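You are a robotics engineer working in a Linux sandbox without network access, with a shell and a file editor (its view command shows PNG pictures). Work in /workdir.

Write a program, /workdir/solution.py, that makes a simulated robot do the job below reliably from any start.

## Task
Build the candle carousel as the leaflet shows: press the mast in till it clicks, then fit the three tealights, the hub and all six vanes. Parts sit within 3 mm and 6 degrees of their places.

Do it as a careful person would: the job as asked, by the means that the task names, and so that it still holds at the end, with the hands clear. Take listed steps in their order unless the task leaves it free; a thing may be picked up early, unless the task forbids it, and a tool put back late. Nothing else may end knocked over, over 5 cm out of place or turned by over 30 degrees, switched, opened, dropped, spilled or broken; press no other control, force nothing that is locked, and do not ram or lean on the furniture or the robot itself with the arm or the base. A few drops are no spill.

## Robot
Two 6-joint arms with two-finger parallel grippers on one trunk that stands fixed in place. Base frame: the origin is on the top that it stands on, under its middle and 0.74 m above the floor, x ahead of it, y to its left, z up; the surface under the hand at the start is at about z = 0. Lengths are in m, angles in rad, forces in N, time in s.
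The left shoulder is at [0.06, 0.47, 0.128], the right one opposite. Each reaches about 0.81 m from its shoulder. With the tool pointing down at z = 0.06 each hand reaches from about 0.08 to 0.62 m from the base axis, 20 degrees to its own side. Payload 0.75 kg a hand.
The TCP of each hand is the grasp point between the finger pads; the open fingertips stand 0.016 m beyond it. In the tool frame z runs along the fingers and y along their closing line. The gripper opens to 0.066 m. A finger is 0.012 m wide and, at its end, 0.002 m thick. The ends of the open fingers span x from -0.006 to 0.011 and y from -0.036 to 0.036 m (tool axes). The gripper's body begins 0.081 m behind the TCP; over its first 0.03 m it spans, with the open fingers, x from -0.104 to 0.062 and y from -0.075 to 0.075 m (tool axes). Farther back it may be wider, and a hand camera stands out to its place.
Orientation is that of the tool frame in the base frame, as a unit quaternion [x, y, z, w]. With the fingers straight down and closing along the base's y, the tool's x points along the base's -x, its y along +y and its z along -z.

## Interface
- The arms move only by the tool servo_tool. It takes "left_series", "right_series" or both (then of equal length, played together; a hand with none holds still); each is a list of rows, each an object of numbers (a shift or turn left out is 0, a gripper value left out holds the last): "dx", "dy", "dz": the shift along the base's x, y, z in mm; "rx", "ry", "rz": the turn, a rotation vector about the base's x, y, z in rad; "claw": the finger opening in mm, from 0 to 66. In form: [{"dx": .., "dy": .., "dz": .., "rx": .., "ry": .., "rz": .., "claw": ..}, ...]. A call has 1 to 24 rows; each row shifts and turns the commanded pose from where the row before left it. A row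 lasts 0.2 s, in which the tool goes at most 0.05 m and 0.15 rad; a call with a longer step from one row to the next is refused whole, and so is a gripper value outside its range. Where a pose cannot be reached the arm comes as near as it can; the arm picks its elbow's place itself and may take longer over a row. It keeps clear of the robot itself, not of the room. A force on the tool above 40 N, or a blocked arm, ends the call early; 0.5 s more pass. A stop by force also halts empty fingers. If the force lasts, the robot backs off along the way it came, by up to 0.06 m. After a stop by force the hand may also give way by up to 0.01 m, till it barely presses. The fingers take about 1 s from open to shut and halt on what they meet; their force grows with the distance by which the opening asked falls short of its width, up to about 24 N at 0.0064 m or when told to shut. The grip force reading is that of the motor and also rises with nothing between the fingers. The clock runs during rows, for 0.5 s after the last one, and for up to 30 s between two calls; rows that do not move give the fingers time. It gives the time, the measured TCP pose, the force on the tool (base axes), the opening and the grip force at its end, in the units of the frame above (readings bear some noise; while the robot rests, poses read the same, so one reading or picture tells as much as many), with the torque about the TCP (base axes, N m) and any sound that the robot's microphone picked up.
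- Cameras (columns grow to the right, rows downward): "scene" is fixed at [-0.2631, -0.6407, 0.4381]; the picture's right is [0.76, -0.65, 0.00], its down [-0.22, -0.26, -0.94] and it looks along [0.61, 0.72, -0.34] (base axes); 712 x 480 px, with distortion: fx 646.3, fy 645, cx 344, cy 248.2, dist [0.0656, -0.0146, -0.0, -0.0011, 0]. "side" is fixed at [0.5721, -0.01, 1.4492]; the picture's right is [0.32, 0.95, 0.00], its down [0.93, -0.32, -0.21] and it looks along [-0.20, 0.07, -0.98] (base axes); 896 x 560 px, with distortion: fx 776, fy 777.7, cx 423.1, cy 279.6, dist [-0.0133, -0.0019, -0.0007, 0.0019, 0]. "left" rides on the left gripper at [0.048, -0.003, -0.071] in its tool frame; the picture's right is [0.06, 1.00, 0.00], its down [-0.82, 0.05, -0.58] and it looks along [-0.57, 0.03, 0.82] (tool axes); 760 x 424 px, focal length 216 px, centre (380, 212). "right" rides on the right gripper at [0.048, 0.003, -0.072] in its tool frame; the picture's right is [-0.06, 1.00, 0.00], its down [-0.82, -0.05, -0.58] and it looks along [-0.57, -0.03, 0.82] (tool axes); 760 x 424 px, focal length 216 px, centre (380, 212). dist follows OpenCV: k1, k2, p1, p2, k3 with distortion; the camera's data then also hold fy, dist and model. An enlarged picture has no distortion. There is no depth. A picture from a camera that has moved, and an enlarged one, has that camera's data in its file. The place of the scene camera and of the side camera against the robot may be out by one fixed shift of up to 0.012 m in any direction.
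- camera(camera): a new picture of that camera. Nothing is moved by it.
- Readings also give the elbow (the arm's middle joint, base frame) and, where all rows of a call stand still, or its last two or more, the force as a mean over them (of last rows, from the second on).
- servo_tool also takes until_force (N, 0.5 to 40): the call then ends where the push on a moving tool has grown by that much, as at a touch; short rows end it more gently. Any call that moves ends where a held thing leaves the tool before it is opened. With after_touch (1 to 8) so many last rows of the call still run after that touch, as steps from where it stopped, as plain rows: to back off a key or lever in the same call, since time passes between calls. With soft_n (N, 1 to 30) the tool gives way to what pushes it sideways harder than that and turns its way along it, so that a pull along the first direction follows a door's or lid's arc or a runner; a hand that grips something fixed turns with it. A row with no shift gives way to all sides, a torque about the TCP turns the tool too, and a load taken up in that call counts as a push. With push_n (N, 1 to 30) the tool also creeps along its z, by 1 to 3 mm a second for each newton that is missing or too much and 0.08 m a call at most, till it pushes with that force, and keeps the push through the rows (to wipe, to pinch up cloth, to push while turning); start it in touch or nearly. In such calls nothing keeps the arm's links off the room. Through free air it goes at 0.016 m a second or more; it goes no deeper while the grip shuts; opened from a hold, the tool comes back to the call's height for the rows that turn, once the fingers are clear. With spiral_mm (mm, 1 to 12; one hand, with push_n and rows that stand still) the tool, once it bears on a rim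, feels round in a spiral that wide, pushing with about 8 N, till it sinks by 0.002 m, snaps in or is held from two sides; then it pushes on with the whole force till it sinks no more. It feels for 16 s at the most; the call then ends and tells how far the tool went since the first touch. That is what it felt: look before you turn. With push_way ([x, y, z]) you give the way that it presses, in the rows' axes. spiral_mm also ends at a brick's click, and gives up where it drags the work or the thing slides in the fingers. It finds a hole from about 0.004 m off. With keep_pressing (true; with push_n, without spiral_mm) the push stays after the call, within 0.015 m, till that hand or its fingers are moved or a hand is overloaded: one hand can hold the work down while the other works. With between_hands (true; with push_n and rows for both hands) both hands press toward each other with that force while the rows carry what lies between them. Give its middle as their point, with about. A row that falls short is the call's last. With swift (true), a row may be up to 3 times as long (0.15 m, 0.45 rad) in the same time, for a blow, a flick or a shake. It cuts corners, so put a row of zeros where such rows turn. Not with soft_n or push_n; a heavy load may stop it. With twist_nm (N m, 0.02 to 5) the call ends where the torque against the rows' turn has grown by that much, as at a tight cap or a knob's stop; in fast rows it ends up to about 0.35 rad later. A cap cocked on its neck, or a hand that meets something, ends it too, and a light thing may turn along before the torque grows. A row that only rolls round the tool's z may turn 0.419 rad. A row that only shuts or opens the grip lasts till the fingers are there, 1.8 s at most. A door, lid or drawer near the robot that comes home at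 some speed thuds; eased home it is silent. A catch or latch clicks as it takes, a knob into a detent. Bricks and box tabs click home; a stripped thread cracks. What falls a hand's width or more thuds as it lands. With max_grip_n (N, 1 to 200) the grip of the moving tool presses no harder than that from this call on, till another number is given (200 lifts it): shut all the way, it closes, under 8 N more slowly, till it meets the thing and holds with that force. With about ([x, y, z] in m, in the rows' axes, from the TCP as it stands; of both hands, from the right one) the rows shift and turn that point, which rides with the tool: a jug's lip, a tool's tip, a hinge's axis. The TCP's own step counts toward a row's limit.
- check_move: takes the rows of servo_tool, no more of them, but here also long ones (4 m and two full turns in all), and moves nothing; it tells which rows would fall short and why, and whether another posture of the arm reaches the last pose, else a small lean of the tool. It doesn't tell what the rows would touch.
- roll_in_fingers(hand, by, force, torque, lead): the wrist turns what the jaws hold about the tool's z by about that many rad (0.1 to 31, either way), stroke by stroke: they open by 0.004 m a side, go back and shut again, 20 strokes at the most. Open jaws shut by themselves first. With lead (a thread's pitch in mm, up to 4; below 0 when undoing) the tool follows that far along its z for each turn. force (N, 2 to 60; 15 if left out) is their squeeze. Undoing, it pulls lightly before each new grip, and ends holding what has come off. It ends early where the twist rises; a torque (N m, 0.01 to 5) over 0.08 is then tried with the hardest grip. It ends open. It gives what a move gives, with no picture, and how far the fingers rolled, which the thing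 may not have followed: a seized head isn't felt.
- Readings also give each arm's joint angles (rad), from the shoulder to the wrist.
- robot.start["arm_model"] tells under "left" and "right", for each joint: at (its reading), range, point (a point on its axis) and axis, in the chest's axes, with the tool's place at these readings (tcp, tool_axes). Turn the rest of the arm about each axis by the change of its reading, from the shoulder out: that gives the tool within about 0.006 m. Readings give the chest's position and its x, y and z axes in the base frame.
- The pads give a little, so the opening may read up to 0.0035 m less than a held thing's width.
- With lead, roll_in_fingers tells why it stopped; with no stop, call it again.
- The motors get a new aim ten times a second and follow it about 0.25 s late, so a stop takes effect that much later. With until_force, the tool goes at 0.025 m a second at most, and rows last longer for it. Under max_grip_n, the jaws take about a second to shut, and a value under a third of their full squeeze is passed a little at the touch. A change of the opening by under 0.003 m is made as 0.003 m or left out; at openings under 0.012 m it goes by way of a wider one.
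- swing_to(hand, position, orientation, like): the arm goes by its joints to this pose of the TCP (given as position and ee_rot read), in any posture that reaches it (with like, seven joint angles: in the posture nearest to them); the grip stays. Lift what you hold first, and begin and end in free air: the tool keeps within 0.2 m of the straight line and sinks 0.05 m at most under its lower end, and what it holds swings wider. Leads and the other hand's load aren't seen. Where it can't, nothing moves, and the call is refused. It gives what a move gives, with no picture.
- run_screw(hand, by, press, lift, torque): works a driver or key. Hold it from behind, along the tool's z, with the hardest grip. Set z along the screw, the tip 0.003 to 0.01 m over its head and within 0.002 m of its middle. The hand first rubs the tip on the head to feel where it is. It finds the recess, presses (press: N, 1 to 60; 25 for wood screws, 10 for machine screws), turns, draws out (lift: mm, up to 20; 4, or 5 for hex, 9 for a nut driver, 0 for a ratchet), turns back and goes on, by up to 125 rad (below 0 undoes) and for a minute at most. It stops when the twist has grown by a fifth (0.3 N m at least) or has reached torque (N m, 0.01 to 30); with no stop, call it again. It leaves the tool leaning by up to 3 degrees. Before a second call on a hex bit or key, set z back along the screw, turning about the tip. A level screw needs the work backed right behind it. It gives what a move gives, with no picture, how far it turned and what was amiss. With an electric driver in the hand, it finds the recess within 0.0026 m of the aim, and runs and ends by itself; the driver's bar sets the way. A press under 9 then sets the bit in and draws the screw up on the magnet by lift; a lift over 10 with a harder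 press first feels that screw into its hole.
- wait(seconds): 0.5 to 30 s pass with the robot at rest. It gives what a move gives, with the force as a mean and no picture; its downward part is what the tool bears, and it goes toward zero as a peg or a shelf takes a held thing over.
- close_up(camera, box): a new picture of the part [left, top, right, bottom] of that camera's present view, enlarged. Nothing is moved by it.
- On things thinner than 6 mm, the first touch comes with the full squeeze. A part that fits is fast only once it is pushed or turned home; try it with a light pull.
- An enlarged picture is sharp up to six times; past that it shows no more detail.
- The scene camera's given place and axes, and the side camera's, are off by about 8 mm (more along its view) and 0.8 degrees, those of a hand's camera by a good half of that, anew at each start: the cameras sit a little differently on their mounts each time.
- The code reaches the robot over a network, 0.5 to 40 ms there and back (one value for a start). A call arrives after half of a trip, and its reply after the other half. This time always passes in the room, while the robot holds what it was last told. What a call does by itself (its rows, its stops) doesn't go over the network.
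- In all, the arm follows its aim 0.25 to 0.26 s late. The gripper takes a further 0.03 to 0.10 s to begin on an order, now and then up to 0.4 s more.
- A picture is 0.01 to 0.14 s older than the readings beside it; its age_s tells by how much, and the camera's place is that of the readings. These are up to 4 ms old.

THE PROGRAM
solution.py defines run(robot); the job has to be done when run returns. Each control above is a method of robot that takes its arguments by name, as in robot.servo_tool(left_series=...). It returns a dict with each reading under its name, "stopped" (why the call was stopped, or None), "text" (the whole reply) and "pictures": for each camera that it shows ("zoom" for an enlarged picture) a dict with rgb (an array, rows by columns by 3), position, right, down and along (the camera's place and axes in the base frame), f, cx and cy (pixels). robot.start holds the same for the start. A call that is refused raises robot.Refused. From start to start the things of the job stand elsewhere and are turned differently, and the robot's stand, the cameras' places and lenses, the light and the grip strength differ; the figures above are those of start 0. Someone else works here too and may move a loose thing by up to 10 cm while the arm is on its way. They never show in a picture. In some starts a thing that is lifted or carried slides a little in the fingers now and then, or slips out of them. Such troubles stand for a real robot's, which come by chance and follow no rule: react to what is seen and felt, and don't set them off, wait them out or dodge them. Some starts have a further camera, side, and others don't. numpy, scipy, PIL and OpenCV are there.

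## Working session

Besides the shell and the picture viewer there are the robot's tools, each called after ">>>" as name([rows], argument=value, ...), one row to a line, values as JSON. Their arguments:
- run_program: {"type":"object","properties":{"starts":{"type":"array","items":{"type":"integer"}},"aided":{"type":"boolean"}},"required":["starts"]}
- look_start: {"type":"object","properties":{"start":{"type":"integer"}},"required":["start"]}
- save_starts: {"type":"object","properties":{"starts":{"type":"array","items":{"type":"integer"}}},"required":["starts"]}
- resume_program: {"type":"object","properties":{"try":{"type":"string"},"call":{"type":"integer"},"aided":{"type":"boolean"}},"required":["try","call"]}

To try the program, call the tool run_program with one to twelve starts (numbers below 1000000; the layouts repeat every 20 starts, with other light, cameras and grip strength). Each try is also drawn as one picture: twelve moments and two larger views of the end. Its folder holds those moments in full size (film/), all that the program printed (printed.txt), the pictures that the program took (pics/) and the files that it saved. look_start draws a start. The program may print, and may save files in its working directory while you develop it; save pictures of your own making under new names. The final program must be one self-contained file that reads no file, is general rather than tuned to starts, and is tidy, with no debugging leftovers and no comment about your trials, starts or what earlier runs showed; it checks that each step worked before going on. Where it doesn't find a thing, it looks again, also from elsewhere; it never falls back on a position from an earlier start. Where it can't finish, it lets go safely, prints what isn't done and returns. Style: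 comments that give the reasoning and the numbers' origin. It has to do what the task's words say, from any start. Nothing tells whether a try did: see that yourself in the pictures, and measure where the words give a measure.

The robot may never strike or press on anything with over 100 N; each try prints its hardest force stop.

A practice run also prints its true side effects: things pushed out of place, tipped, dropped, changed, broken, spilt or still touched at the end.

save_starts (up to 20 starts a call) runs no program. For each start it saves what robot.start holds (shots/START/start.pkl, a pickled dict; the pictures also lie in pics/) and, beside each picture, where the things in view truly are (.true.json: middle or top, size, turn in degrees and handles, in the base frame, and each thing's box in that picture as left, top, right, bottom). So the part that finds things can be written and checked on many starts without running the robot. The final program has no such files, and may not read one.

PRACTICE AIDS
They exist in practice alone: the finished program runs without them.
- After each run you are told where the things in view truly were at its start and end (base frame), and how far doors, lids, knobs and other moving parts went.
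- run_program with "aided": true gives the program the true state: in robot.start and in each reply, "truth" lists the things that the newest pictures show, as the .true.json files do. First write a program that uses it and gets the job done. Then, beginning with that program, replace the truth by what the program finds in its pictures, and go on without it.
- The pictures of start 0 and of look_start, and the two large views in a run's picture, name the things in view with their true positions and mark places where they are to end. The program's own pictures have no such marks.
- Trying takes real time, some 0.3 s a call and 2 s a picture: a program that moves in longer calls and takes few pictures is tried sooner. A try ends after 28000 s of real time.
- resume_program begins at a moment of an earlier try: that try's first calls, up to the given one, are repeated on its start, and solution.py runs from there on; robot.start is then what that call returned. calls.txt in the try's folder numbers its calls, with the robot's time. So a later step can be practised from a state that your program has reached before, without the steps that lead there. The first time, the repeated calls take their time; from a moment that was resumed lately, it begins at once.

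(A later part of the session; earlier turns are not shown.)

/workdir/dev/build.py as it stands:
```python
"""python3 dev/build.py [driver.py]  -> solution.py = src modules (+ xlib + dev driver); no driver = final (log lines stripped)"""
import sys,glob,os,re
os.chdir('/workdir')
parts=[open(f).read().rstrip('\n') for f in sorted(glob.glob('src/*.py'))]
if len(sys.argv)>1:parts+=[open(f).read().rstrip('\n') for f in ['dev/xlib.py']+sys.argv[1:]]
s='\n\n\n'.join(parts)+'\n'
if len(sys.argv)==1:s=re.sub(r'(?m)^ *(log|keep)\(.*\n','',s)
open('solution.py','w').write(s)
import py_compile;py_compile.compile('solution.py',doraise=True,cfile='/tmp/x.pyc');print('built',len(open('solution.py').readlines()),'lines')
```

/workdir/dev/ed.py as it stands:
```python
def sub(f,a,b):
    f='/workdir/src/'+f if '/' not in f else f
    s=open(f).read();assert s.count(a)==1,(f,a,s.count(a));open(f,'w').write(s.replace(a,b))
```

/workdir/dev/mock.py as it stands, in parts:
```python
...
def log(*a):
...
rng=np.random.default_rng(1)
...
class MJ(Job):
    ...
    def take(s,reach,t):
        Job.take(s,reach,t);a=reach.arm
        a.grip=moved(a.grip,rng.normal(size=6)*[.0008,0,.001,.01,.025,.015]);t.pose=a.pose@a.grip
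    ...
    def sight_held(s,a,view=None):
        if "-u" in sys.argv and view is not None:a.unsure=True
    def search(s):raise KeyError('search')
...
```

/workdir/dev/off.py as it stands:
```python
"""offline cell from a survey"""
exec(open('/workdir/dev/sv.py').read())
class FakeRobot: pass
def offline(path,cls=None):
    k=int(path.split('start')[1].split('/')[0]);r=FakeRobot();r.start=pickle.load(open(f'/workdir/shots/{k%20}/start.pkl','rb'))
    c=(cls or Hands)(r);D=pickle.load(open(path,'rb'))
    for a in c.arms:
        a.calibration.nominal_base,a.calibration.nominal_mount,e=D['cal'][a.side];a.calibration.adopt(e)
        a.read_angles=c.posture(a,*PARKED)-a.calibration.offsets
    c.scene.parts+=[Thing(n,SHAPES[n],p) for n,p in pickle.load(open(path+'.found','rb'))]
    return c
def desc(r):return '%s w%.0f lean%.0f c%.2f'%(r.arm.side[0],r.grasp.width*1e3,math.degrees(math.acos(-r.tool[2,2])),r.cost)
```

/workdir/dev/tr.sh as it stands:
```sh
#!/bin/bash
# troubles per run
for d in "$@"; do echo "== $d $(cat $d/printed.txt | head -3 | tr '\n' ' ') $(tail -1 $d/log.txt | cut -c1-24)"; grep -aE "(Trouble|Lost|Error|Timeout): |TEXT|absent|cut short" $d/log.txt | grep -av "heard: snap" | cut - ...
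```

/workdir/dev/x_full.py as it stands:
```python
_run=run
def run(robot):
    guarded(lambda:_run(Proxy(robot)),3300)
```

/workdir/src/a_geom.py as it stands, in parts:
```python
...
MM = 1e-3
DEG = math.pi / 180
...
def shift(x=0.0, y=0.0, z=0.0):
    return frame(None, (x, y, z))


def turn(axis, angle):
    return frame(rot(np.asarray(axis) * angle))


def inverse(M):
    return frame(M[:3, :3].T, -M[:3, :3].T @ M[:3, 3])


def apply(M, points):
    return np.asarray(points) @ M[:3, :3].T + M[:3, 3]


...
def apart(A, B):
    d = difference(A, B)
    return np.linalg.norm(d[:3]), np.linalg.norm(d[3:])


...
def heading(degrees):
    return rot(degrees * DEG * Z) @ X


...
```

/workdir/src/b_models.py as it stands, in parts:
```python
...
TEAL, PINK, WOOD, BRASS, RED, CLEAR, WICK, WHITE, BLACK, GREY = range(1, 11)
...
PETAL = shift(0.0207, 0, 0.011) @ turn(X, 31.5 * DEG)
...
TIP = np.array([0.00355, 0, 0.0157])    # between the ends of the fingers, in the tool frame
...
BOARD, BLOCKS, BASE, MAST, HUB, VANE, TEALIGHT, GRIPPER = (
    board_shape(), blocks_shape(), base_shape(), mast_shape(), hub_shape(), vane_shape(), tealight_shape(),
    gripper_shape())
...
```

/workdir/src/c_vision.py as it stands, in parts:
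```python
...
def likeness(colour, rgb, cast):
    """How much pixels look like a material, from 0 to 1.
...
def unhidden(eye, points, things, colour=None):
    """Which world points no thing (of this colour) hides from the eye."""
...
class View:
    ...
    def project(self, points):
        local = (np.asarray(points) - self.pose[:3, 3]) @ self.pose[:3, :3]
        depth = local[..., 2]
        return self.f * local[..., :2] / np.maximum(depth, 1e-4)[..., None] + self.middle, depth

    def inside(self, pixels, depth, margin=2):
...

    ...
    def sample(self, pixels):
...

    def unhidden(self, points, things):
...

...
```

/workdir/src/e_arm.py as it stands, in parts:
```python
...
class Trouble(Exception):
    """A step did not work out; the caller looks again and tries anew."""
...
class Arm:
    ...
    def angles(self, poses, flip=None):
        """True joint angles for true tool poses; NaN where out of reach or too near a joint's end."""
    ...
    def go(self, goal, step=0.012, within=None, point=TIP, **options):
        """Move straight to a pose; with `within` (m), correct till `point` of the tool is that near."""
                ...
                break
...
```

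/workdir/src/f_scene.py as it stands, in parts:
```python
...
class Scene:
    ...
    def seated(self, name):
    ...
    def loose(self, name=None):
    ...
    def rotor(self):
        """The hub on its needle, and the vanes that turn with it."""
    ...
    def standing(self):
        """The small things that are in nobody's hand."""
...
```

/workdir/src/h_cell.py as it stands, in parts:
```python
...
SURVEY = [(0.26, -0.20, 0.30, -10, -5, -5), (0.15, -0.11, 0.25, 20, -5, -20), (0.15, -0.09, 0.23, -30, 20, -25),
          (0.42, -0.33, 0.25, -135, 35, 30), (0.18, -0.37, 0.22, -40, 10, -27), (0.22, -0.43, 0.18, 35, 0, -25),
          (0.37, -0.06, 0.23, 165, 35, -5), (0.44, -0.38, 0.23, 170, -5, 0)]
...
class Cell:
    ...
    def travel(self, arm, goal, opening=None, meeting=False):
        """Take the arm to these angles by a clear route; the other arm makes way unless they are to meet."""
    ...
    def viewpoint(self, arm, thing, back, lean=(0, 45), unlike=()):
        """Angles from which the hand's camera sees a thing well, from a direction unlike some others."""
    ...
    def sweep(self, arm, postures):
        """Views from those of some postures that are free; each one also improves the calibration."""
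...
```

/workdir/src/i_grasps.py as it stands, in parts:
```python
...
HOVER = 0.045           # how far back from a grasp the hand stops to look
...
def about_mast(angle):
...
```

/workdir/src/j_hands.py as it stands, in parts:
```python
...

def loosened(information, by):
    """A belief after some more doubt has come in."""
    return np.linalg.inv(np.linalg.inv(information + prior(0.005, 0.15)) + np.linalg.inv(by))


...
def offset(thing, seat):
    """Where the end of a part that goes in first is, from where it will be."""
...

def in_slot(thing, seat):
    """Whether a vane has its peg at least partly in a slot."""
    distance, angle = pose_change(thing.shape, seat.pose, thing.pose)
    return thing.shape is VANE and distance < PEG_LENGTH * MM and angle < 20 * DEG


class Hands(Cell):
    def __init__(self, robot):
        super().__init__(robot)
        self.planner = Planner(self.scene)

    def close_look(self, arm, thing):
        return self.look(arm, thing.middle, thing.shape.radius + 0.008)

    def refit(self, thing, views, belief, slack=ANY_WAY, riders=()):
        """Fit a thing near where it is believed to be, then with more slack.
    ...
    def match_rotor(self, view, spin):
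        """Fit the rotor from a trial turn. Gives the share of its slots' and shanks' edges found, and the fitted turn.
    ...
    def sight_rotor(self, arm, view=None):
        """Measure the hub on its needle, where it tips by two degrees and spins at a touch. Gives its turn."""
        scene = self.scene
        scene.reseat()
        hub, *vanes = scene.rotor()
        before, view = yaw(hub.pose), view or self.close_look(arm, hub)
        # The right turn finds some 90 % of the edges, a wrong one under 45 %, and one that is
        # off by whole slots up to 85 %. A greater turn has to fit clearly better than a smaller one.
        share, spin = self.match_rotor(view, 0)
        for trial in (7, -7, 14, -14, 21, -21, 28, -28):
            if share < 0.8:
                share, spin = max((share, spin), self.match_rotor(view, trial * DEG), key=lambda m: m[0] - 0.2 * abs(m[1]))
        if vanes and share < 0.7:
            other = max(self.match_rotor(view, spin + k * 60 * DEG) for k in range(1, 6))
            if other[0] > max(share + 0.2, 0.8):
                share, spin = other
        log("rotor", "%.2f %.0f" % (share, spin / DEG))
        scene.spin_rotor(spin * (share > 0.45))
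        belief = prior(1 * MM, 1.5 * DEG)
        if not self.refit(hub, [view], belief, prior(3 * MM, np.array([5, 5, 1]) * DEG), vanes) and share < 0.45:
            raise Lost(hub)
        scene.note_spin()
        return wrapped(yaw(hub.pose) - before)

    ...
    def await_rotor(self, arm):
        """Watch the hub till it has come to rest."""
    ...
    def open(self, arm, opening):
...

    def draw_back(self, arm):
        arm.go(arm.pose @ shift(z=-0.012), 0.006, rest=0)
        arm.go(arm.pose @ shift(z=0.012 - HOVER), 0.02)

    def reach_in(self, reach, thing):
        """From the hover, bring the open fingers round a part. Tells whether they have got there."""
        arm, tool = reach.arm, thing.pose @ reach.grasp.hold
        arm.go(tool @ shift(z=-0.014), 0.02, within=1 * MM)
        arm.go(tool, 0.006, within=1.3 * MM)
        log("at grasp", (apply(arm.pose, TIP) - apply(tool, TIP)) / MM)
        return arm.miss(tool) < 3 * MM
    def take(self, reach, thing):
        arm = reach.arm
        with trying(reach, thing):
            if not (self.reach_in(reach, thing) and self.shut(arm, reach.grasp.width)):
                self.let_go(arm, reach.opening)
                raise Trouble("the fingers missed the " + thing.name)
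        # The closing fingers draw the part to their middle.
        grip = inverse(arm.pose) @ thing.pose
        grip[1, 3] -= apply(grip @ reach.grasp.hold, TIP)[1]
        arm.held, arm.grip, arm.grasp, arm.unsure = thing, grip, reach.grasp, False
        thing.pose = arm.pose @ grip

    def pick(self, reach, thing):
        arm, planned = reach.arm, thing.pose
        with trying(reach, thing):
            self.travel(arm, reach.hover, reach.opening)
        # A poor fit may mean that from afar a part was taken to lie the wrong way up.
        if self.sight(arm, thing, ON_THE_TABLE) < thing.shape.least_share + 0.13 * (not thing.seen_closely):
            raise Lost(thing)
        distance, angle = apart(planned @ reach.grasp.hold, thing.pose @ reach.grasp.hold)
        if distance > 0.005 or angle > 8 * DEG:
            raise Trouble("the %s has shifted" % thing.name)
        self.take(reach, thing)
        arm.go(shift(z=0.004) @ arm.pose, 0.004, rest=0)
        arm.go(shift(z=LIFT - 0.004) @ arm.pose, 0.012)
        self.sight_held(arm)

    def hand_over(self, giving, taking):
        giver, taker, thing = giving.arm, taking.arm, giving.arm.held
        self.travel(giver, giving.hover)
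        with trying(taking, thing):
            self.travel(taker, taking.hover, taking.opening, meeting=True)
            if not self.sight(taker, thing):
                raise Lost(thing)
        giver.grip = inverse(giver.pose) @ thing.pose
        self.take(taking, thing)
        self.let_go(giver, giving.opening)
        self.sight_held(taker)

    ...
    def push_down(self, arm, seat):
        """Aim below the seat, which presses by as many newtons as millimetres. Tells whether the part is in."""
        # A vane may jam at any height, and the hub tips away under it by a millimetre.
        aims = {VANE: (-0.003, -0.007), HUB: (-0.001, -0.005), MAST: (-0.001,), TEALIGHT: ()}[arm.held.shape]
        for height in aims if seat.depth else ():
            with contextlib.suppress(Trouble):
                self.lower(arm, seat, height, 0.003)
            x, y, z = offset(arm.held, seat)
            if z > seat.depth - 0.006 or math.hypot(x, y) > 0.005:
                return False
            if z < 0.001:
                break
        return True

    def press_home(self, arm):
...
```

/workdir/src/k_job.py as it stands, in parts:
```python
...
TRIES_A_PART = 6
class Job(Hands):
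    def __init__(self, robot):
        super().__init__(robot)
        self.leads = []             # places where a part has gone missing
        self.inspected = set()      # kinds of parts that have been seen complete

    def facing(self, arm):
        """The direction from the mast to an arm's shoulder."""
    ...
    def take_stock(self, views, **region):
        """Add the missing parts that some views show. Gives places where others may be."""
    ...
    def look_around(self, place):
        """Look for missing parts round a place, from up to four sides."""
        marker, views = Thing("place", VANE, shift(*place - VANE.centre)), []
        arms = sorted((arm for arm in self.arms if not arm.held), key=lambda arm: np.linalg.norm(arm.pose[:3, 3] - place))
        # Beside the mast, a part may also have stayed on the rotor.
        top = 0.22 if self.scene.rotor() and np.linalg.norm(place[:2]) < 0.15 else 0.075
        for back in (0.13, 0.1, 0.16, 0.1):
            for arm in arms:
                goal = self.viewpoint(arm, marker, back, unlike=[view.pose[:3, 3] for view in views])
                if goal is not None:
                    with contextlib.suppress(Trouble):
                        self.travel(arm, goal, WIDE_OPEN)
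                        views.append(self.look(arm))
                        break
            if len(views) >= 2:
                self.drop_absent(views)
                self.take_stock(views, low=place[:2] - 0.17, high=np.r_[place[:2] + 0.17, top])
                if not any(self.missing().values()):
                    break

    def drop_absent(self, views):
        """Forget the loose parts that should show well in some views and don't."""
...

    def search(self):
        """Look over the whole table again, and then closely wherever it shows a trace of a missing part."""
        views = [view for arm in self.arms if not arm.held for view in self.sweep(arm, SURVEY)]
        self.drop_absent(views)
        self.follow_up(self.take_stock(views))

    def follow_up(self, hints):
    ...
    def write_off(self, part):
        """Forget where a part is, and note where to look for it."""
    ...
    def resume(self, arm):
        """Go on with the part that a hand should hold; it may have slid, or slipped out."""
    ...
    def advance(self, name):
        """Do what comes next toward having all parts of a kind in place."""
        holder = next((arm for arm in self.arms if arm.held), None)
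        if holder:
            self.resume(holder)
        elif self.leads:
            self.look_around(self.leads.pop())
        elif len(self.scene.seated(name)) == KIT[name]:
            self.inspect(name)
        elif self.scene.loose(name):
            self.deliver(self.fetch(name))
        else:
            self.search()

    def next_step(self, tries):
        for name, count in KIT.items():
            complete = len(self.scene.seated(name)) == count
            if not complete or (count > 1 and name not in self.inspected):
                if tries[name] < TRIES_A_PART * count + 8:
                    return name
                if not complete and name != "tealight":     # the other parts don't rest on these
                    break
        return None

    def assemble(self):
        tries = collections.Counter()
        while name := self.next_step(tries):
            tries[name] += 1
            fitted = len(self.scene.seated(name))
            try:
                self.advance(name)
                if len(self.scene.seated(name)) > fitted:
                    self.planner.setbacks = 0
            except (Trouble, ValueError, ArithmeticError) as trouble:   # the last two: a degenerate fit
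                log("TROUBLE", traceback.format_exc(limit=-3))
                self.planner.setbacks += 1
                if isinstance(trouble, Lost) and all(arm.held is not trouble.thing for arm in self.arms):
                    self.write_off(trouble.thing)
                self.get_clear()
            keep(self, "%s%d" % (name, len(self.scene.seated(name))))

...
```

```bash
cd /workdir; cat > /tmp/e1.py <<'E'
exec(open('/workdir/dev/ed.py').read())
sub('j_hands.py','''class Hands(Cell):
''','''def is_missing(view, pose, others):
    """Whether a view shows that there is no vane at a pose: under 30 % of it has its colours (else over 55 %)."""
    petal = np.array([(x, y, 0) for x in range(18, 60, 6) for y in (-6, 0, 6)]) * MM
    points = apply(pose, np.vstack([np.linspace((14, 0, 7), (35, 0, 7), 8) * MM, apply(PETAL, petal)]))
    pixels, depth = view.project(points)
    seen = view.inside(pixels, depth) & view.unhidden(points, others)
    if seen.sum() < 6:
        return False
    # Look 2 mm around each point, as a petal may be seen edge-on.
    around = (0.002 * view.f / depth[seen])[:, None, None] * np.array([(0, 0), (1, 0), (-1, 0), (0, 1), (0, -1)])
    rgb = view.sample(pixels[seen, None] + around)
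    return np.maximum(likeness(PINK, rgb, view.cast), likeness(WOOD, rgb, view.cast)).max(1).mean() < 0.3


class Hands(Cell):
''')
sub('j_hands.py','''        if vanes and share < 0.7:
            other = max(self.match_rotor(view, spin + k * 60 * DEG) for k in range(1, 6))
            if other[0] > max(share + 0.2, 0.8):
                share, spin = other
''','''        # Only a vane that is seen not to be there is a reason to think that it has gone round by whole slots.
        others, spins = [t for t in scene.things if t not in vanes], spin + np.arange(6) * 60 * DEG
        possible = [trial for trial in spins if not any(is_missing(view, about_mast(trial) @ v.pose, others) for v in vanes)]
        if spin not in possible:
            other = max((self.match_rotor(view, trial) for trial in possible), default=(0, 0))
            if other[0] > max(share + 0.1, 0.75):
                share, spin = other
''')
sub('j_hands.py','''    def draw_back(self, arm):
        arm.go(arm.pose @ shift(z=-0.012), 0.006, rest=0)
        arm.go(arm.pose @ shift(z=0.012 - HOVER), 0.02)
''','''    def draw_back(self, arm):
        """Back out along the fingers. Near the end of the arm's reach, lean a little or stop short."""
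        start = arm.pose
        arm.go(start @ shift(z=-0.012), 0.006, rest=0)
        leans = [(0, 0)] + [(angle, azimuth) for angle in (4, 8) for azimuth in range(0, 360, 45)]
        goals = np.array([start @ shift(*TIP - back * Z) @ turn(heading(azimuth), angle * DEG) @ shift(*-TIP)
                          for back in (HOVER, 0.035, 0.025) for angle, azimuth in leans])
        in_reach = np.abs(arm.angles(goals) - arm.q).max(1) < 0.8
        arm.go(goals[np.argmax(in_reach)], 0.02)
''')
sub('j_hands.py','''        distance, angle = apart(planned @ reach.grasp.hold, thing.pose @ reach.grasp.hold)
        if distance > 0.005 or angle > 8 * DEG:
            raise Trouble("the %s has shifted" % thing.name)
        self.take(reach, thing)
''','''        expect_at(reach, thing, 0.005, 8 * DEG)
        self.take(reach, thing)
''')
sub('j_hands.py','''        arm, planned = reach.arm, thing.pose
''','''        arm = reach.arm
''')
sub('j_hands.py','''        giver.grip = inverse(giver.pose) @ thing.pose
        self.take(taking, thing)
''','''        giver.grip = inverse(giver.pose) @ thing.pose
        expect_at(taking, thing, 0.008, 12 * DEG)
        self.take(taking, thing)
''')
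sub('j_hands.py','''def loosened(''','''def expect_at(reach, thing, distance, angle):
    """A grasp was checked for room only where the part was believed to be."""
    if np.any(np.array(apart(reach.tool, thing.pose @ reach.grasp.hold)) > (distance, angle)):
        raise Trouble("the %s has shifted" % thing.name)


def loosened(''')
sub('j_hands.py','''            x, y, z = offset(arm.held, seat)
            if z > seat.depth - 0.006 or math.hypot(x, y) > 0.005:
                return False
            if z < 0.001:
                break
        return True
''','''            if not has_entered(arm.held, seat):
                return False
            if offset(arm.held, seat)[2] < 0.001:
                break
        if arm.held.shape not in (VANE, HUB) or not seat.depth:
            return True
        # The readings would be the same if the part had given way between the fingers; and it would fall far.
        try:
            self.sight_held(arm)
        except Lost:
            return offset(arm.held, seat)[2] < 0.003
        log("held in seat", offset(arm.held, seat) / MM)
        return has_entered(arm.held, seat)
''')
sub('j_hands.py','''def in_slot(thing, seat):''','''def has_entered(thing, seat):
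    """Whether a peg or the needle is so far in that the part will stay when it is let go."""
    x, y, z = offset(thing, seat)
    return z < seat.depth - 0.006 and math.hypot(x, y) < 0.005


def in_slot(thing, seat):''')
sub('k_job.py','''        self.leads = []             # places where a part has gone missing
''','''        self.leads = []             # places where a part has gone missing
        self.rotor_in_doubt = False
        self.vain_searches = collections.Counter()
''')
sub('k_job.py','''top = 0.22 if self.scene.rotor() and np.linalg''','''top = 0.22 if self.scene.seated("mast") and np.linalg''')
sub('k_job.py','''    def search(self):
        """Look over the whole table again, and then closely wherever it shows a trace of a missing part."""
        views = [view for arm in self.arms if not arm.held for view in self.sweep(arm, SURVEY)]
        self.drop_absent(views)
        self.follow_up(self.take_stock(views))
''','''    def search(self, name):
        """Look over the whole table from new places, and then closely wherever it shows a trace of a missing part."""
        self.vain_searches[name] += 1
        postures = SURVEY + self.scene.rng.uniform(-1, 1, np.shape(SURVEY)) * [0.03, 0.03, 0.01, 15, 5, 5]
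        views = [view for arm in self.arms for view in self.sweep(arm, postures)]
        self.drop_absent(views)
        self.follow_up(self.take_stock(views))
        self.vain_searches[name] -= bool(self.scene.loose(name))

    def seek_rotor(self):
        """Look for the hub on its needle from several sides, before believing that it has come off."""
        self.rotor_in_doubt = False
        hub, eyes = self.scene.rotor()[0], []
        for arm in 3 * [arm for arm in self.arms if not arm.held]:
            goal = self.viewpoint(arm, hub, 0.11, unlike=eyes)
            if goal is not None:
                with contextlib.suppress(Trouble):
                    self.travel(arm, goal)
                    eyes.append((arm.pose @ arm.calibration.mount)[:3, 3])
                    return self.await_rotor(arm)
        if eyes:
            self.write_off(hub)
''')
sub('k_job.py','''        if holder:
            self.resume(holder)
''','''        if self.rotor_in_doubt:
            self.seek_rotor()
        elif holder:
            self.resume(holder)
''')
sub('k_job.py','''            self.search()
''','''            self.search(name)
''')
sub('k_job.py','''                if tries[name] < TRIES_A_PART * count + 8:''','''                if tries[name] < TRIES_A_PART * count + 8 and self.vain_searches[name] < 3:''')
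sub('k_job.py','''                if isinstance(trouble, Lost) and all(arm.held is not trouble.thing for arm in self.arms):
                    self.write_off(trouble.thing)
''','''                lost = trouble.thing if isinstance(trouble, Lost) else None
                if lost in self.scene.seated("hub"):
                    self.rotor_in_doubt = True
                elif lost in self.scene.standing():
                    self.write_off(lost)
''')
E
python3 /tmp/e1.py; grep -n "def turn\|def heading\|def apart" -A6 src/a_geom.py | head -40; cat dev/mock.py
```

```text
47:def turn(axis, angle):
48-    return frame(rot(np.asarray(axis) * angle))
49-
50-
51-def inverse(M):
52-    return frame(M[:3, :3].T, -M[:3, :3].T @ M[:3, 3])
53-
--
73:def apart(A, B):
74-    d = difference(A, B)
75-    return np.linalg.norm(d[:3]), np.linalg.norm(d[3:])
76-
77-
78-def swing(a, b):
79-    """The smallest rotation that takes direction a to direction b."""
--
107:def heading(degrees):
108-    return rot(degrees * DEG * Z) @ X
109-
110-
111-def stack_dot(a, b):
112-    return np.einsum("...i,...i->...", a, b)
113-
--
180:def turned(outline, angle):
181-    c, s = math.cos(angle), math.sin(angle)
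182-    return np.asarray(outline) @ np.array([[c, s], [-s, c]])
183-
184-
185-def grown(outline, by):
186-    """A counter-clockwise outline with every side moved outward."""
"""logic/planner test: perfect arms and eyes. python3 dev/mock.py path... [-v]"""
exec(open('/workdir/dev/off.py').read())
exec(open('/workdir/dev/xlib.py').read())
MAXT=2
VERB='-v' in sys.argv
EV=collections.Counter()
def log(*a):
    if a[0]=='TROUBLE':
        EV['trouble']+=1;print('  T:',[l.split(', in ')[-1] for l in a[1].split('\n') if ', in ' in l],a[1].strip().split('\n')[-1])
        if EV['trouble']>=MAXT:raise KeyError('troubles')
    elif a[0]=="show":EV["show" if a[1] is not None else "noshow"]+=1
    elif VERB and a[0] in("PLAN","DELIVER","drag"):print(*a)
    if a[0]=='drag':EV['drag']+=1
    if a[0]=='DELIVER' and a[2] and 'MEET' in a[2]:EV['meet']+=1
    if a[0]=='DELIVER' and a[2] and 'on board' in a[2]:EV['board']+=1
def keep(*a,**k):pass
rng=np.random.default_rng(1)
def follow(s,path,opening=None,rest=1):
    EV['rows']+=len(path)+rest+2.5
    s.read_angles=path[-1]-s.calibration.offsets;s.command=s.read_angles
    if opening is not None:s.opening=opening
    if s.held:s.held.pose=s.pose@s.grip
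def send(s,c,opening=None):
    EV['rows']+=5
    if opening is not None:s.opening=opening
def call(s,m,**k):s.snapped=True;EV['rows']+=5
Arm.follow,Arm.send,Arm.anchor,Arm.call=follow,send,lambda s:None,call
FakeRobot.wait=FakeRobot.servo_tool=None
class MJ(Job):
    def look(s,arm,at=None,radius=0):
        v=Dummy();v.arm=arm;v.pose=arm.pose@arm.calibration.mount;EV['pics']+=1;return v
    def refit(s,t,views,belief,slack=None,riders=()):return 1.0
    def sight_rotor(s,arm,view=None):s.scene.reseat();EV['pics']+=2;return 0
    def shut(s,arm,w):arm.opening=w-.001;arm.reply={arm.side+'_contact_force':0};return True
    def take(s,reach,t):
        Job.take(s,reach,t);a=reach.arm
        a.grip=moved(a.grip,rng.normal(size=6)*[.0008,0,.001,.01,.025,.015]);t.pose=a.pose@a.grip
    def in_view(s,a,t):return True
    def sight_held(s,a,view=None):
        if "-u" in sys.argv and view is not None:a.unsure=True
    def search(s):raise KeyError('search')
def load(p):
    if p.endswith('survey.pkl') and 'state_' not in p:return offline(p,MJ)
    r=FakeRobot();r.start={};r.Refused=KeyError;c=restore(r,p,MJ);return c
if __name__=='__main__':
  for p in [a for a in sys.argv[1:] if a[0]!='-']:
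    c=load(p);EV.clear();t0=time.process_time()
    for a in c.arms:a.command=a.read_angles;a.reply={a.side+'_contact_force':0}
    watchdog(400)
    try:c.assemble()
    except KeyError as e:print(repr(e))
    print(p,{n:len(c.scene.seated(n)) for n in KIT},dict(EV),'sim~%.0f cpu %.0f'%(EV['rows']*.2,time.process_time()-t0),flush=True)
```

```bash
cd /workdir; sed -i 's/def search(s):/def search(s,n):/' dev/mock.py
timeout 300 python3 dev/mock.py runs/029_start66/state_hub1.pkl runs/029_start67/state_hub1.pkl; python3 dev/build.py dev/x_full.py
```

```text
runs/029_start66/state_hub1.pkl {'mast': 1, 'tealight': 3, 'hub': 1, 'vane': 6} {'pics': 78, 'rows': 1132.5, 'meet': 3} sim~226 cpu 53
KeyError('search')
runs/029_start67/state_hub1.pkl {'mast': 1, 'tealight': 3, 'hub': 1, 'vane': 5} {'pics': 54, 'rows': 768.5, 'meet': 2, 'drag': 1} sim~154 cpu 24
built 3007 lines
```

>>> run_program(starts=[69,70,71,72,73,74,75,76,77,78,79,86], aided=true)

```text
start 69: the program ran to its end; ended at 768 s after 527 calls; force stops 0; side effects: none; picture: runs/031_start69/film.png
truly, at the start (base frame, m): red heart tealight middle [0.314, 0.326, 0.021], turned -172.0 degrees; red heart tealight middle [0.243, 0.198, 0.021], turned 84.0 degrees; red heart tealight middle [0.263, 0.47, 0.021], turned 111.0 degrees; fan hub middle [0.39, 0.39, 0.026], turned -36.0 degrees; petal vane middle [0.263, -0.155, 0.019], turned -178.0 degrees; petal vane middle [0.358, -0.095, 0.029], turned -90.0 degrees; petal vane middle [0.499, -0.082, 0.019], turned -110.0 degrees; petal vane middle [0.219, -0.287, 0.016], turned -40.0 degrees; petal vane middle [0.365, -0.266, 0.019], turned -67.0 degrees; petal vane middle [0.466, -0.253, 0.019], turned 103.0 degrees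; brass mast middle [0.443, 0.23, 0.088], turned -90.0 degrees; carousel base middle [0.363, 0.08, 0.019], turned -90.0 degrees; teal work board middle [0.373, 0.08, 0.014], turned -90.0 degrees; candle carousel leaflet middle [0.645, 0.055, 0.133], turned -90.0 degrees
truly, at the end (base frame, m): red heart tealight middle [0.388, 0.125, 0.035], turned 151.0 degrees; red heart tealight middle [0.313, 0.08, 0.035], turned -90.0 degrees; red heart tealight middle [0.389, 0.037, 0.035], turned 31.0 degrees; fan hub middle [0.363, 0.081, 0.161], turned 96.0 degrees; petal vane middle [0.413, 0.116, 0.161], turned 36.0 degrees; petal vane middle [0.313, 0.045, 0.161], turned -144.0 degrees; petal vane middle [0.307, 0.106, 0.161], turned 156.0 degrees; petal vane middle [0.419, 0.055, 0.161], turned -24.0 degrees; petal vane middle [0.357, 0.142, 0.161], turned 95.0 degrees; petal vane middle [0.369, 0.019, 0.161], turned -85.0 degrees; brass mast middle [0.363, 0.08, 0.09], turned 141.0 degrees; carousel base middle [0.363, 0.08, 0.019], turned -90.0 degrees

start 70: the program ran to its end; ended at 778 s after 468 calls; force stops 0; side effects: none; picture: runs/031_start70/film.png
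truly, at the start (base frame, m): red heart tealight middle [0.26, 0.397, 0.021], turned -166.0 degrees; red heart tealight middle [0.162, -0.015, 0.012], turned -156.0 degrees; red heart tealight middle [0.203, 0.336, 0.018], turned 30.0 degrees; fan hub middle [0.459, 0.356, 0.026], turned 133.0 degrees; petal vane middle [0.284, -0.084, 0.019], turned -18.0 degrees; petal vane middle [0.447, -0.181, 0.015], turned -52.0 degrees; petal vane middle [0.491, 0.224, 0.019], turned 75.0 degrees; petal vane middle [0.292, -0.347, 0.019], turned -109.0 degrees; petal vane middle [0.342, -0.225, 0.023], turned -82.0 degrees; petal vane middle [0.452, -0.296, 0.019], turned 62.0 degrees; brass mast middle [0.443, 0.18, 0.088], turned -90.0 degrees; carousel base middle [0.363, 0.03, 0.019], turned -90.0 degrees; teal work board middle [0.373, 0.03, 0.014], turned -90.0 degrees; candle carousel leaflet middle [0.64, 0.03, 0.133], turned -90.0 degrees
truly, at the end (base frame, m): red heart tealight middle [0.388, -0.013, 0.035], turned 30.0 degrees; red heart tealight middle [0.315, 0.029, 0.035], turned -90.0 degrees; red heart tealight middle [0.389, 0.072, 0.035], turned 149.0 degrees; fan hub middle [0.363, 0.03, 0.161], turned 100.0 degrees; petal vane middle [0.305, 0.05, 0.161], turned 160.0 degrees; petal vane middle [0.316, -0.01, 0.161], turned -140.0 degrees; petal vane middle [0.421, 0.009, 0.161], turned -20.0 degrees; petal vane middle [0.352, 0.09, 0.161], turned 100.0 degrees; petal vane middle [0.375, -0.031, 0.161], turned -80.0 degrees; petal vane middle [0.41, 0.069, 0.161], turned 40.0 degrees; brass mast middle [0.363, 0.03, 0.09], turned 179.0 degrees

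start 71: the program ran to its end; ended at 718 s after 415 calls; force stops 0; side effects: none; picture: runs/031_start71/film.png
truly, at the start (base frame, m): red heart tealight middle [0.22, 0.034, 0.021], turned -121.0 degrees; red heart tealight middle [0.207, -0.034, 0.019], turned 144.0 degrees; red heart tealight middle [0.268, 0.32, 0.021], turned 42.0 degrees; fan hub middle [0.467, 0.288, 0.026], turned 25.0 degrees; petal vane middle [0.162, -0.294, 0.011], turned 144.0 degrees; petal vane middle [0.387, -0.208, 0.019], turned -3.0 degrees; petal vane middle [0.498, -0.183, 0.019], turned -64.0 degrees; petal vane middle [0.208, -0.379, 0.014], turned 146.0 degrees; petal vane middle [0.404, -0.383, 0.018], turned -3.0 degrees; petal vane middle [0.483, -0.298, 0.019], turned 135.0 degrees; brass mast middle [0.443, 0.13, 0.088], turned -90.0 degrees; carousel base middle [0.363, -0.02, 0.019], turned -90.0 degrees; teal work board middle [0.373, -0.02, 0.014], turned -90.0 degrees; candle carousel leaflet middle [0.646, -0.008, 0.133], turned -89.0 degrees
truly, at the end (base frame, m): red heart tealight middle [0.313, -0.02, 0.035], turned -90.0 degrees; red heart tealight middle [0.387, -0.063, 0.035], turned 31.0 degrees; red heart tealight middle [0.389, 0.022, 0.035], turned 150.0 degrees; fan hub middle [0.363, -0.02, 0.161], turned 150.0 degrees; petal vane middle [0.309, -0.05, 0.161], turned -150.0 degrees; petal vane middle [0.363, 0.042, 0.161], turned 90.0 degrees; petal vane middle [0.416, 0.011, 0.161], turned 30.0 degrees; petal vane middle [0.416, -0.051, 0.161], turned -30.0 degrees; petal vane middle [0.31, 0.011, 0.161], turned 150.0 degrees; petal vane middle [0.363, -0.081, 0.161], turned -90.0 degrees; brass mast middle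 [0.363, -0.02, 0.09], turned -84.0 degrees

start 72: the program ran to its end; ended at 713 s after 428 calls; force stops 0; side effects: none; picture: runs/031_start72/film.png
truly, at the start (base frame, m): red heart tealight middle [0.201, 0.192, 0.017], turned -84.0 degrees; red heart tealight middle [0.23, 0.031, 0.021], turned 94.0 degrees; red heart tealight middle [0.293, 0.327, 0.021], turned -54.0 degrees; fan hub middle [0.473, 0.203, 0.026], turned -167.0 degrees; petal vane middle [0.188, -0.094, 0.016], turned 110.0 degrees; petal vane middle [0.425, -0.209, 0.019], turned -27.0 degrees; petal vane middle [0.465, -0.154, 0.023], turned 159.0 degrees; petal vane middle [0.209, -0.33, 0.014], turned 161.0 degrees; petal vane middle [0.426, -0.367, 0.019], turned 86.0 degrees; petal vane middle [0.486, -0.412, 0.014], turned -106.0 degrees; brass mast middle [0.443, 0.13, 0.088], turned -90.0 degrees; carousel base middle [0.363, -0.02, 0.019], turned -90.0 degrees; teal work board middle [0.373, -0.02, 0.014], turned -90.0 degrees; candle carousel leaflet middle [0.651, -0.021, 0.133], turned -90.0 degrees
truly, at the end (base frame, m): red heart tealight middle [0.313, -0.019, 0.035], turned -90.0 degrees; red heart tealight middle [0.388, 0.022, 0.035], turned 150.0 degrees; red heart tealight middle [0.389, -0.063, 0.035], turned 30.0 degrees; fan hub middle [0.363, -0.02, 0.161], turned -89.0 degrees; petal vane middle [0.309, 0.009, 0.161], turned 151.0 degrees; petal vane middle [0.361, 0.041, 0.161], turned 91.0 degrees; petal vane middle [0.31, -0.052, 0.161], turned -149.0 degrees; petal vane middle [0.417, -0.049, 0.161], turned -29.0 degrees; petal vane middle [0.364, -0.082, 0.161], turned -89.0 degrees; petal vane middle [0.415,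 0.012, 0.161], turned 31.0 degrees; brass mast middle [0.363, -0.02, 0.09], turned -85.0 degrees

start 73: the program ran to its end; ended at 584 s after 386 calls; force stops 0; side effects: none; picture: runs/031_start73/film.png
truly, at the start (base frame, m): red heart tealight middle [0.204, 0.257, 0.018], turned 175.0 degrees; red heart tealight middle [0.116, 0.147, 0.012], turned -18.0 degrees; red heart tealight middle [0.26, 0.141, 0.021], turned -170.0 degrees; fan hub middle [0.456, 0.3, 0.026], turned -105.0 degrees; petal vane middle [0.204, -0.344, 0.012], turned -138.0 degrees; petal vane middle [0.358, -0.195, 0.029], turned -90.0 degrees; petal vane middle [0.436, -0.168, 0.029], turned -104.0 degrees; petal vane middle [0.2, -0.235, 0.012], turned -34.0 degrees; petal vane middle [0.358, -0.32, 0.029], turned -90.0 degrees; petal vane middle [0.445, -0.279, 0.02], turned -82.0 degrees; brass mast middle [0.443, 0.13, 0.088], turned -90.0 degrees; carousel base middle [0.363, -0.02, 0.019], turned -90.0 degrees; teal work board middle [0.373, -0.02, 0.014], turned -90.0 degrees; candle carousel leaflet middle [0.641, -0.022, 0.133], turned -90.0 degrees
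truly, at the end (base frame, m): red heart tealight middle [0.388, -0.062, 0.035], turned 31.0 degrees; red heart tealight middle [0.389, 0.022, 0.035], turned 150.0 degrees; red heart tealight middle [0.313, -0.02, 0.035], turned -89.0 degrees; fan hub middle [0.363, -0.02, 0.161], turned 21.0 degrees; petal vane middle [0.353, -0.08, 0.161], turned -99.0 degrees; petal vane middle [0.305, -0.041, 0.161], turned -159.0 degrees; petal vane middle [0.315, 0.019, 0.161], turned 141.0 degrees; petal vane middle [0.411, -0.058, 0.161], turned -39.0 degrees; petal vane middle [0.42, 0.002, 0.161], turned 21.0 degrees; petal vane middle [0.373, 0.041, 0.161], turned 81.0 degrees; brass mast middle [0.363, -0.02, 0.09], turned -89.0 degrees

start 74: the program ran to its end; ended at 701 s after 453 calls; force stops 0; side effects: none; picture: runs/031_start74/film.png
truly, at the start (base frame, m): red heart tealight middle [0.232, 0.32, 0.021], turned 32.0 degrees; red heart tealight middle [0.164, -0.07, 0.021], turned -171.0 degrees; red heart tealight middle [0.159, 0.17, 0.02], turned 34.0 degrees; fan hub middle [0.425, 0.175, 0.026], turned -167.0 degrees; petal vane middle [0.159, -0.306, 0.01], turned 69.0 degrees; petal vane middle [0.308, -0.245, 0.029], turned -90.0 degrees; petal vane middle [0.387, -0.191, 0.021], turned -4.0 degrees; petal vane middle [0.261, -0.436, 0.015], turned 99.0 degrees; petal vane middle [0.469, -0.311, 0.019], turned 168.0 degrees; petal vane middle [0.381, -0.415, 0.019], turned -134.0 degrees; brass mast middle [0.393, 0.08, 0.088], turned -90.0 degrees; carousel base middle [0.313, -0.07, 0.019], turned -90.0 degrees; teal work board middle [0.323, -0.07, 0.014], turned -90.0 degrees; candle carousel leaflet middle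 [0.603, -0.059, 0.133], turned -90.0 degrees
truly, at the end (base frame, m): red heart tealight middle [0.338, -0.114, 0.035], turned 30.0 degrees; red heart tealight middle [0.263, -0.069, 0.035], turned -89.0 degrees; red heart tealight middle [0.338, -0.027, 0.035], turned 150.0 degrees; fan hub middle [0.313, -0.07, 0.161], turned 150.0 degrees; petal vane middle [0.313, -0.009, 0.161], turned 90.0 degrees; petal vane middle [0.366, -0.101, 0.161], turned -30.0 degrees; petal vane middle [0.26, -0.04, 0.161], turned 150.0 degrees; petal vane middle [0.314, -0.132, 0.161], turned -90.0 degrees; petal vane middle [0.26, -0.101, 0.161], turned -150.0 degrees; petal vane middle [0.366, -0.04, 0.161], turned 30.0 degrees; brass mast middle [0.313, -0.07, 0.09], turned -85.0 degrees; carousel base middle [0.313, -0.07, 0.019], turned -90.0 degrees; teal work board middle [0.323, -0.07, 0.014], turned -90.0 degrees

start 75: the program ran to its end; ended at 733 s after 419 calls; force stops 0; side effects: none; picture: runs/031_start75/film.png
truly, at the start (base frame, m): red heart tealight middle [0.237, 0.24, 0.021], turned 18.0 degrees; red heart tealight middle [0.233, 0.002, 0.021], turned -135.0 degrees; red heart tealight middle [0.305, 0.12, 0.021], turned -97.0 degrees; fan hub middle [0.411, 0.323, 0.026], turned 88.0 degrees; petal vane middle [0.225, -0.088, 0.02], turned 58.0 degrees; petal vane middle [0.428, 0.206, 0.018], turned 73.0 degrees; petal vane middle [0.502, -0.225, 0.019], turned -99.0 degrees; petal vane middle [0.179, -0.224, 0.008], turned -125.0 degrees; petal vane middle [0.311, -0.37, 0.019], turned 119.0 degrees; petal vane middle [0.438, -0.421, 0.014], turned -89.0 degrees; brass mast middle [0.443, 0.13, 0.088], turned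 -90.0 degrees; carousel base middle [0.363, -0.02, 0.019], turned -90.0 degrees; teal work board middle [0.373, -0.02, 0.014], turned -90.0 degrees; candle carousel leaflet middle [0.648, -0.029, 0.133], turned -90.0 degrees
truly, at the end (base frame, m): red heart tealight middle [0.388, -0.064, 0.035], turned 30.0 degrees; red heart tealight middle [0.314, -0.02, 0.035], turned -90.0 degrees; red heart tealight middle [0.389, 0.022, 0.035], turned 150.0 degrees; fan hub middle [0.363, -0.02, 0.161], turned -29.0 degrees; petal vane middle [0.31, 0.011, 0.161], turned 151.0 degrees; petal vane middle [0.416, 0.012, 0.161], turned 31.0 degrees; petal vane middle [0.362, 0.042, 0.161], turned 91.0 degrees; petal vane middle [0.364, -0.081, 0.161], turned -89.0 degrees; petal vane middle [0.417, -0.05, 0.161], turned -29.0 degrees; petal vane middle [0.31, -0.051, 0.161], turned -149.0 degrees; brass mast middle [0.363, -0.02, 0.09], turned -86.0 degrees

start 76: the program ran to its end; ended at 749 s after 492 calls; force stops 0; side effects: none; picture: runs/031_start76/film.png
truly, at the start (base frame, m): red heart tealight middle [0.22, 0.023, 0.021], turned -108.0 degrees; red heart tealight middle [0.253, 0.453, 0.021], turned -26.0 degrees; red heart tealight middle [0.307, 0.231, 0.021], turned -178.0 degrees; fan hub middle [0.488, 0.31, 0.026], turned 12.0 degrees; petal vane middle [0.283, -0.102, 0.017], turned 3.0 degrees; petal vane middle [0.397, -0.069, 0.018], turned 107.0 degrees; petal vane middle [0.465, -0.07, 0.019], turned 87.0 degrees; petal vane middle [0.271, -0.198, 0.029], turned 144.0 degrees; petal vane middle [0.339, -0.323, 0.014], turned -104.0 degrees; petal vane middle [0.475, -0.194, 0.019], turned 120.0 degrees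; brass mast middle [0.443, 0.23, 0.088], turned -90.0 degrees; carousel base middle [0.363, 0.08, 0.019], turned -90.0 degrees; teal work board middle [0.373, 0.08, 0.014], turned -90.0 degrees; candle carousel leaflet middle [0.644, -0.017, 0.133], turned -91.0 degrees
truly, at the end (base frame, m): red heart tealight middle [0.313, 0.08, 0.035], turned -90.0 degrees; red heart tealight middle [0.388, 0.037, 0.035], turned 31.0 degrees; red heart tealight middle [0.388, 0.124, 0.035], turned 150.0 degrees; fan hub middle [0.363, 0.08, 0.161], turned 113.0 degrees; petal vane middle [0.302, 0.086, 0.161], turned 173.0 degrees; petal vane middle [0.424, 0.073, 0.161], turned -7.0 degrees; petal vane middle [0.4, 0.129, 0.161], turned 53.0 degrees; petal vane middle [0.327, 0.03, 0.161], turned -127.0 degrees; petal vane middle [0.339, 0.136, 0.161], turned 113.0 degrees; petal vane middle [0.388, 0.023, 0.161], turned -67.0 degrees; brass mast middle [0.363, 0.08, 0.09], turned 145.0 degrees; carousel base middle [0.363, 0.08, 0.019], turned -90.0 degrees; teal work board middle [0.373, 0.08, 0.014], turned -90.0 degrees

start 77: the program ran to its end; ended at 549 s after 352 calls; force stops 0; side effects: none; picture: runs/031_start77/film.png
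truly, at the start (base frame, m): red heart tealight middle [0.248, 0.265, 0.021], turned 141.0 degrees; red heart tealight middle [0.264, 0.36, 0.021], turned 72.0 degrees; red heart tealight middle [0.153, 0.243, 0.018], turned 89.0 degrees; fan hub middle [0.327, 0.253, 0.026], turned -90.0 degrees; petal vane middle [0.11, -0.003, 0.011], turned 154.0 degrees; petal vane middle [0.308, -0.196, 0.029], turned -90.0 degrees; petal vane middle [0.454, 0.111, 0.019], turned -92.0 degrees; petal vane middle [0.199, -0.335, 0.019], turned 142.0 degrees; petal vane middle [0.387, -0.287, 0.03], turned 17.0 degrees; petal vane middle [0.407, -0.394, 0.014], turned -148.0 degrees; brass mast middle [0.393, 0.13, 0.088], turned -90.0 degrees; carousel base middle [0.313, -0.02, 0.019], turned -90.0 degrees; teal work board middle [0.323, -0.02, 0.014], turned -90.0 degrees; candle carousel leaflet middle [0.59, -0.02, 0.133], turned -90.0 degrees
truly, at the end (base frame, m): red heart tealight middle [0.263, -0.021, 0.035], turned -90.0 degrees; red heart tealight middle [0.338, -0.063, 0.035], turned 30.0 degrees; red heart tealight middle [0.338, 0.022, 0.035], turned 151.0 degrees; fan hub middle [0.313, -0.02, 0.161], turned 82.0 degrees; petal vane middle [0.361, -0.059, 0.161], turned -38.0 degrees; petal vane middle [0.304, -0.081, 0.161], turned -98.0 degrees; petal vane middle [0.256, -0.043, 0.161], turned -158.0 degrees; petal vane middle [0.265, 0.018, 0.161], turned 142.0 degrees; petal vane middle [0.322, 0.04, 0.161], turned 82.0 degrees; petal vane middle [0.37, 0.003, 0.161], turned 22.0 degrees; brass mast middle [0.313, -0.02, 0.09], turned -32.0 degrees

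start 78: the program ran to its end; ended at 751 s after 436 calls; force stops 0; side effects: none; picture: runs/031_start78/film.png
truly, at the start (base frame, m): red heart tealight middle [0.241, -0.042, 0.021], turned 110.0 degrees; red heart tealight middle [0.279, 0.146, 0.021], turned -112.0 degrees; red heart tealight middle [0.22, 0.252, 0.021], turned 146.0 degrees; fan hub middle [0.431, 0.258, 0.026], turned -77.0 degrees; petal vane middle [0.167, -0.214, 0.01], turned 138.0 degrees; petal vane middle [0.489, -0.094, 0.019], turned 56.0 degrees; petal vane middle [0.432, -0.227, 0.02], turned -34.0 degrees; petal vane middle [0.206, -0.126, 0.012], turned -15.0 degrees; petal vane middle [0.485, -0.353, 0.018], turned 82.0 degrees; petal vane middle [0.38, -0.388, 0.015], turned 62.0 degrees; brass mast middle [0.443, 0.13, 0.088], turned -90.0 degrees; carousel base middle [0.363, -0.02, 0.019], turned -90.0 degrees; teal work board middle [0.373, -0.02, 0.014], turned -90.0 degrees; candle carousel leaflet middle [0.64, -0.02, 0.133], turned -90.0 degrees
truly, at the end (base frame, m): red heart tealight middle [0.313, -0.019, 0.035], turned -90.0 degrees; red heart tealight middle [0.387, 0.023, 0.035], turned 150.0 degrees; red heart tealight middle [0.388, -0.062, 0.035], turned 31.0 degrees; fan hub middle [0.363, -0.02, 0.161], turned -141.0 degrees; petal vane middle [0.306, 0.003, 0.161], turned 159.0 degrees; petal vane middle [0.373, -0.081, 0.161], turned -81.0 degrees; petal vane middle [0.315, -0.058, 0.161], turned -141.0 degrees; petal vane middle [0.411, 0.019, 0.161], turned 39.0 degrees; petal vane middle [0.42, -0.042, 0.161], turned -21.0 degrees; petal vane middle [0.354, 0.041, 0.161], turned 99.0 degrees; brass mast middle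 [0.363, -0.02, 0.09], turned -87.0 degrees

start 79: the program ran to its end; ended at 604 s after 379 calls; force stops 0; side effects: none; picture: runs/031_start79/film.png
truly, at the start (base frame, m): red heart tealight middle [0.208, 0.091, 0.02], turned 26.0 degrees; red heart tealight middle [0.287, 0.144, 0.021], turned -167.0 degrees; red heart tealight middle [0.199, 0.238, 0.017], turned 114.0 degrees; fan hub middle [0.43, 0.249, 0.026], turned -99.0 degrees; petal vane middle [0.266, -0.17, 0.017], turned -103.0 degrees; petal vane middle [0.349, -0.173, 0.029], turned -107.0 degrees; petal vane middle [0.477, -0.199, 0.019], turned -120.0 degrees; petal vane middle [0.269, -0.333, 0.018], turned 15.0 degrees; petal vane middle [0.358, -0.321, 0.029], turned -90.0 degrees; petal vane middle [0.454, -0.343, 0.019], turned 78.0 degrees; brass mast middle [0.443, 0.13, 0.088], turned -90.0 degrees; carousel base middle [0.363, -0.02, 0.019], turned -90.0 degrees; teal work board middle [0.373, -0.02, 0.014], turned -90.0 degrees; candle carousel leaflet middle [0.648, 0.026, 0.133], turned -90.0 degrees
truly, at the end (base frame, m): red heart tealight middle [0.388, 0.023, 0.035], turned 150.0 degrees; red heart tealight middle [0.313, -0.021, 0.035], turned -89.0 degrees; red heart tealight middle [0.387, -0.064, 0.035], turned 27.0 degrees; fan hub middle [0.363, -0.02, 0.161], turned -32.0 degrees; petal vane middle [0.361, -0.082, 0.161], turned -92.0 degrees; petal vane middle [0.309, -0.049, 0.161], turned -152.0 degrees; petal vane middle [0.311, 0.012, 0.161], turned 148.0 degrees; petal vane middle [0.365, 0.041, 0.161], turned 88.0 degrees; petal vane middle [0.417, 0.009, 0.161], turned 28.0 degrees; petal vane middle [0.415, -0.052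, 0.161], turned -32.0 degrees; brass mast middle [0.363, -0.02, 0.09], turned -86.0 degrees

start 86: the program ran to its end; ended at 549 s after 334 calls; force stops 0; side effects: none; picture: runs/031_start86/film.png
truly, at the start (base frame, m): red heart tealight middle [0.312, 0.403, 0.021], turned -161.0 degrees; red heart tealight middle [0.113, 0.245, 0.012], turned 101.0 degrees; red heart tealight middle [0.227, 0.192, 0.021], turned -19.0 degrees; fan hub middle [0.375, 0.311, 0.026], turned -174.0 degrees; petal vane middle [0.203, 0.047, 0.008], turned -88.0 degrees; petal vane middle [0.358, -0.096, 0.029], turned -90.0 degrees; petal vane middle [0.543, -0.061, 0.017], turned -85.0 degrees; petal vane middle [0.225, -0.233, 0.018], turned -10.0 degrees; petal vane middle [0.409, -0.221, 0.023], turned -147.0 degrees; petal vane middle [0.544, -0.198, 0.01], turned -105.0 degrees; brass mast middle [0.443, 0.23, 0.088], turned -90.0 degrees; carousel base middle [0.363, 0.08, 0.019], turned -90.0 degrees; teal work board middle [0.373, 0.08, 0.014], turned -90.0 degrees; candle carousel leaflet middle [0.645, 0.097, 0.133], turned -90.0 degrees
truly, at the end (base frame, m): red heart tealight middle [0.389, 0.036, 0.035], turned 30.0 degrees; red heart tealight middle [0.389, 0.123, 0.035], turned 150.0 degrees; red heart tealight middle [0.313, 0.08, 0.035], turned -90.0 degrees; fan hub middle [0.363, 0.08, 0.161], turned 33.0 degrees; petal vane middle [0.359, 0.141, 0.161], turned 93.0 degrees; petal vane middle [0.312, 0.046, 0.161], turned -147.0 degrees; petal vane middle [0.308, 0.107, 0.161], turned 153.0 degrees; petal vane middle [0.418, 0.053, 0.161], turned -27.0 degrees; petal vane middle [0.367, 0.019, 0.161], turned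 -87.0 degrees; petal vane middle [0.414, 0.114, 0.161], turned 33.0 degrees; brass mast middle [0.363, 0.08, 0.09], turned 147.0 degrees; carousel base middle [0.363, 0.08, 0.019], turned -90.0 degrees
```

```bash
cd /workdir; dev/tr.sh runs/031_* | cut -c1-150; grep -ah "held in seat" runs/031_*/log.txt | tr -d '[]' | awk '{l=sqrt($6*$6+$7*$7); printf "%.0f/%.0f ", l,$8}'; echo; grep -a "Not" runs/031_*/printed.txt
```

```text
== runs/031_start69   527   768 real 1806.891
      1 <run_path>.Lost: the mast is not where it was
      1 <run_path>.Trouble: the mast doesn't go in
      1  152   200 TEXT heard: thud
      1 <run_path>.Lost: the mast is not where it was
== runs/031_start70   468   778 real 1812.244
      1 <run_path>.Lost: the tealight is not where it was
== runs/031_start71   415   718 real 1607.471
      2 <run_path>.Trouble: the vane has shifted
== runs/031_start72   428   713 real 1630.323
      1 <run_path>.Lost: the tealight is not where it was
== runs/031_start73   386   584 real 1380.039
== runs/031_start74   453   701 real 1611.526
      2 <run_path>.Trouble: the vane has shifted
      1 <run_path>.Lost: the vane is not where it was
== runs/031_start75   419   733 real 1726.841
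== runs/031_start76   492   749 real 1690.858
      1 <run_path>.Trouble: the vane doesn't go in
== runs/031_start77   352   549 real 1267.985
== runs/031_start78   436   751 real 1658.330
      1 <run_path>.Lost: the tealight is not where it was
== runs/031_start79   379   604 real 1348.263
      1 <run_path>.Lost: the tealight is not where it was
      1 <run_path>.Trouble: the vane has shifted
== runs/031_start86   334   550 real 1336.207
1/-1 1/-2 1/-1 1/-1 1/-2 1/-1 1/-2 1/-0 1/-1 1/-1 0/-1 0/-1 1/-1 1/-1 0/-0 1/-0 0/1 1/-1 1/-0 1/-1 1/-1 0/-0 1/-1 0/-1 1/-1 1/-1 0/-1 0/-1 1/0 0/-1 1/-1 0/-0 1/-0 0/-1 0/-1 1/-0 1/-1 1/-2 0/-2 1/-1 2/-2 0/-1 0/-0 0/-0 1/0 0/-1 2/0 1/-1 1/-2 0/0 1/-2 0/-2 1/-0 1/-2 0/1 0/-2 1/0 0/-1 1/-1 0/-1 1/-0 0/-2 0/-1 0/-0 0/-1 0/-0 0/0 0/-0 1/-1 0/-0 1/-0 1/-1 1/-1 0/-1 1/-0 1/-1 1/-0 0/-0 1/-2 1/-2 2/-4 0/-1 0/-1 1/-1 
```

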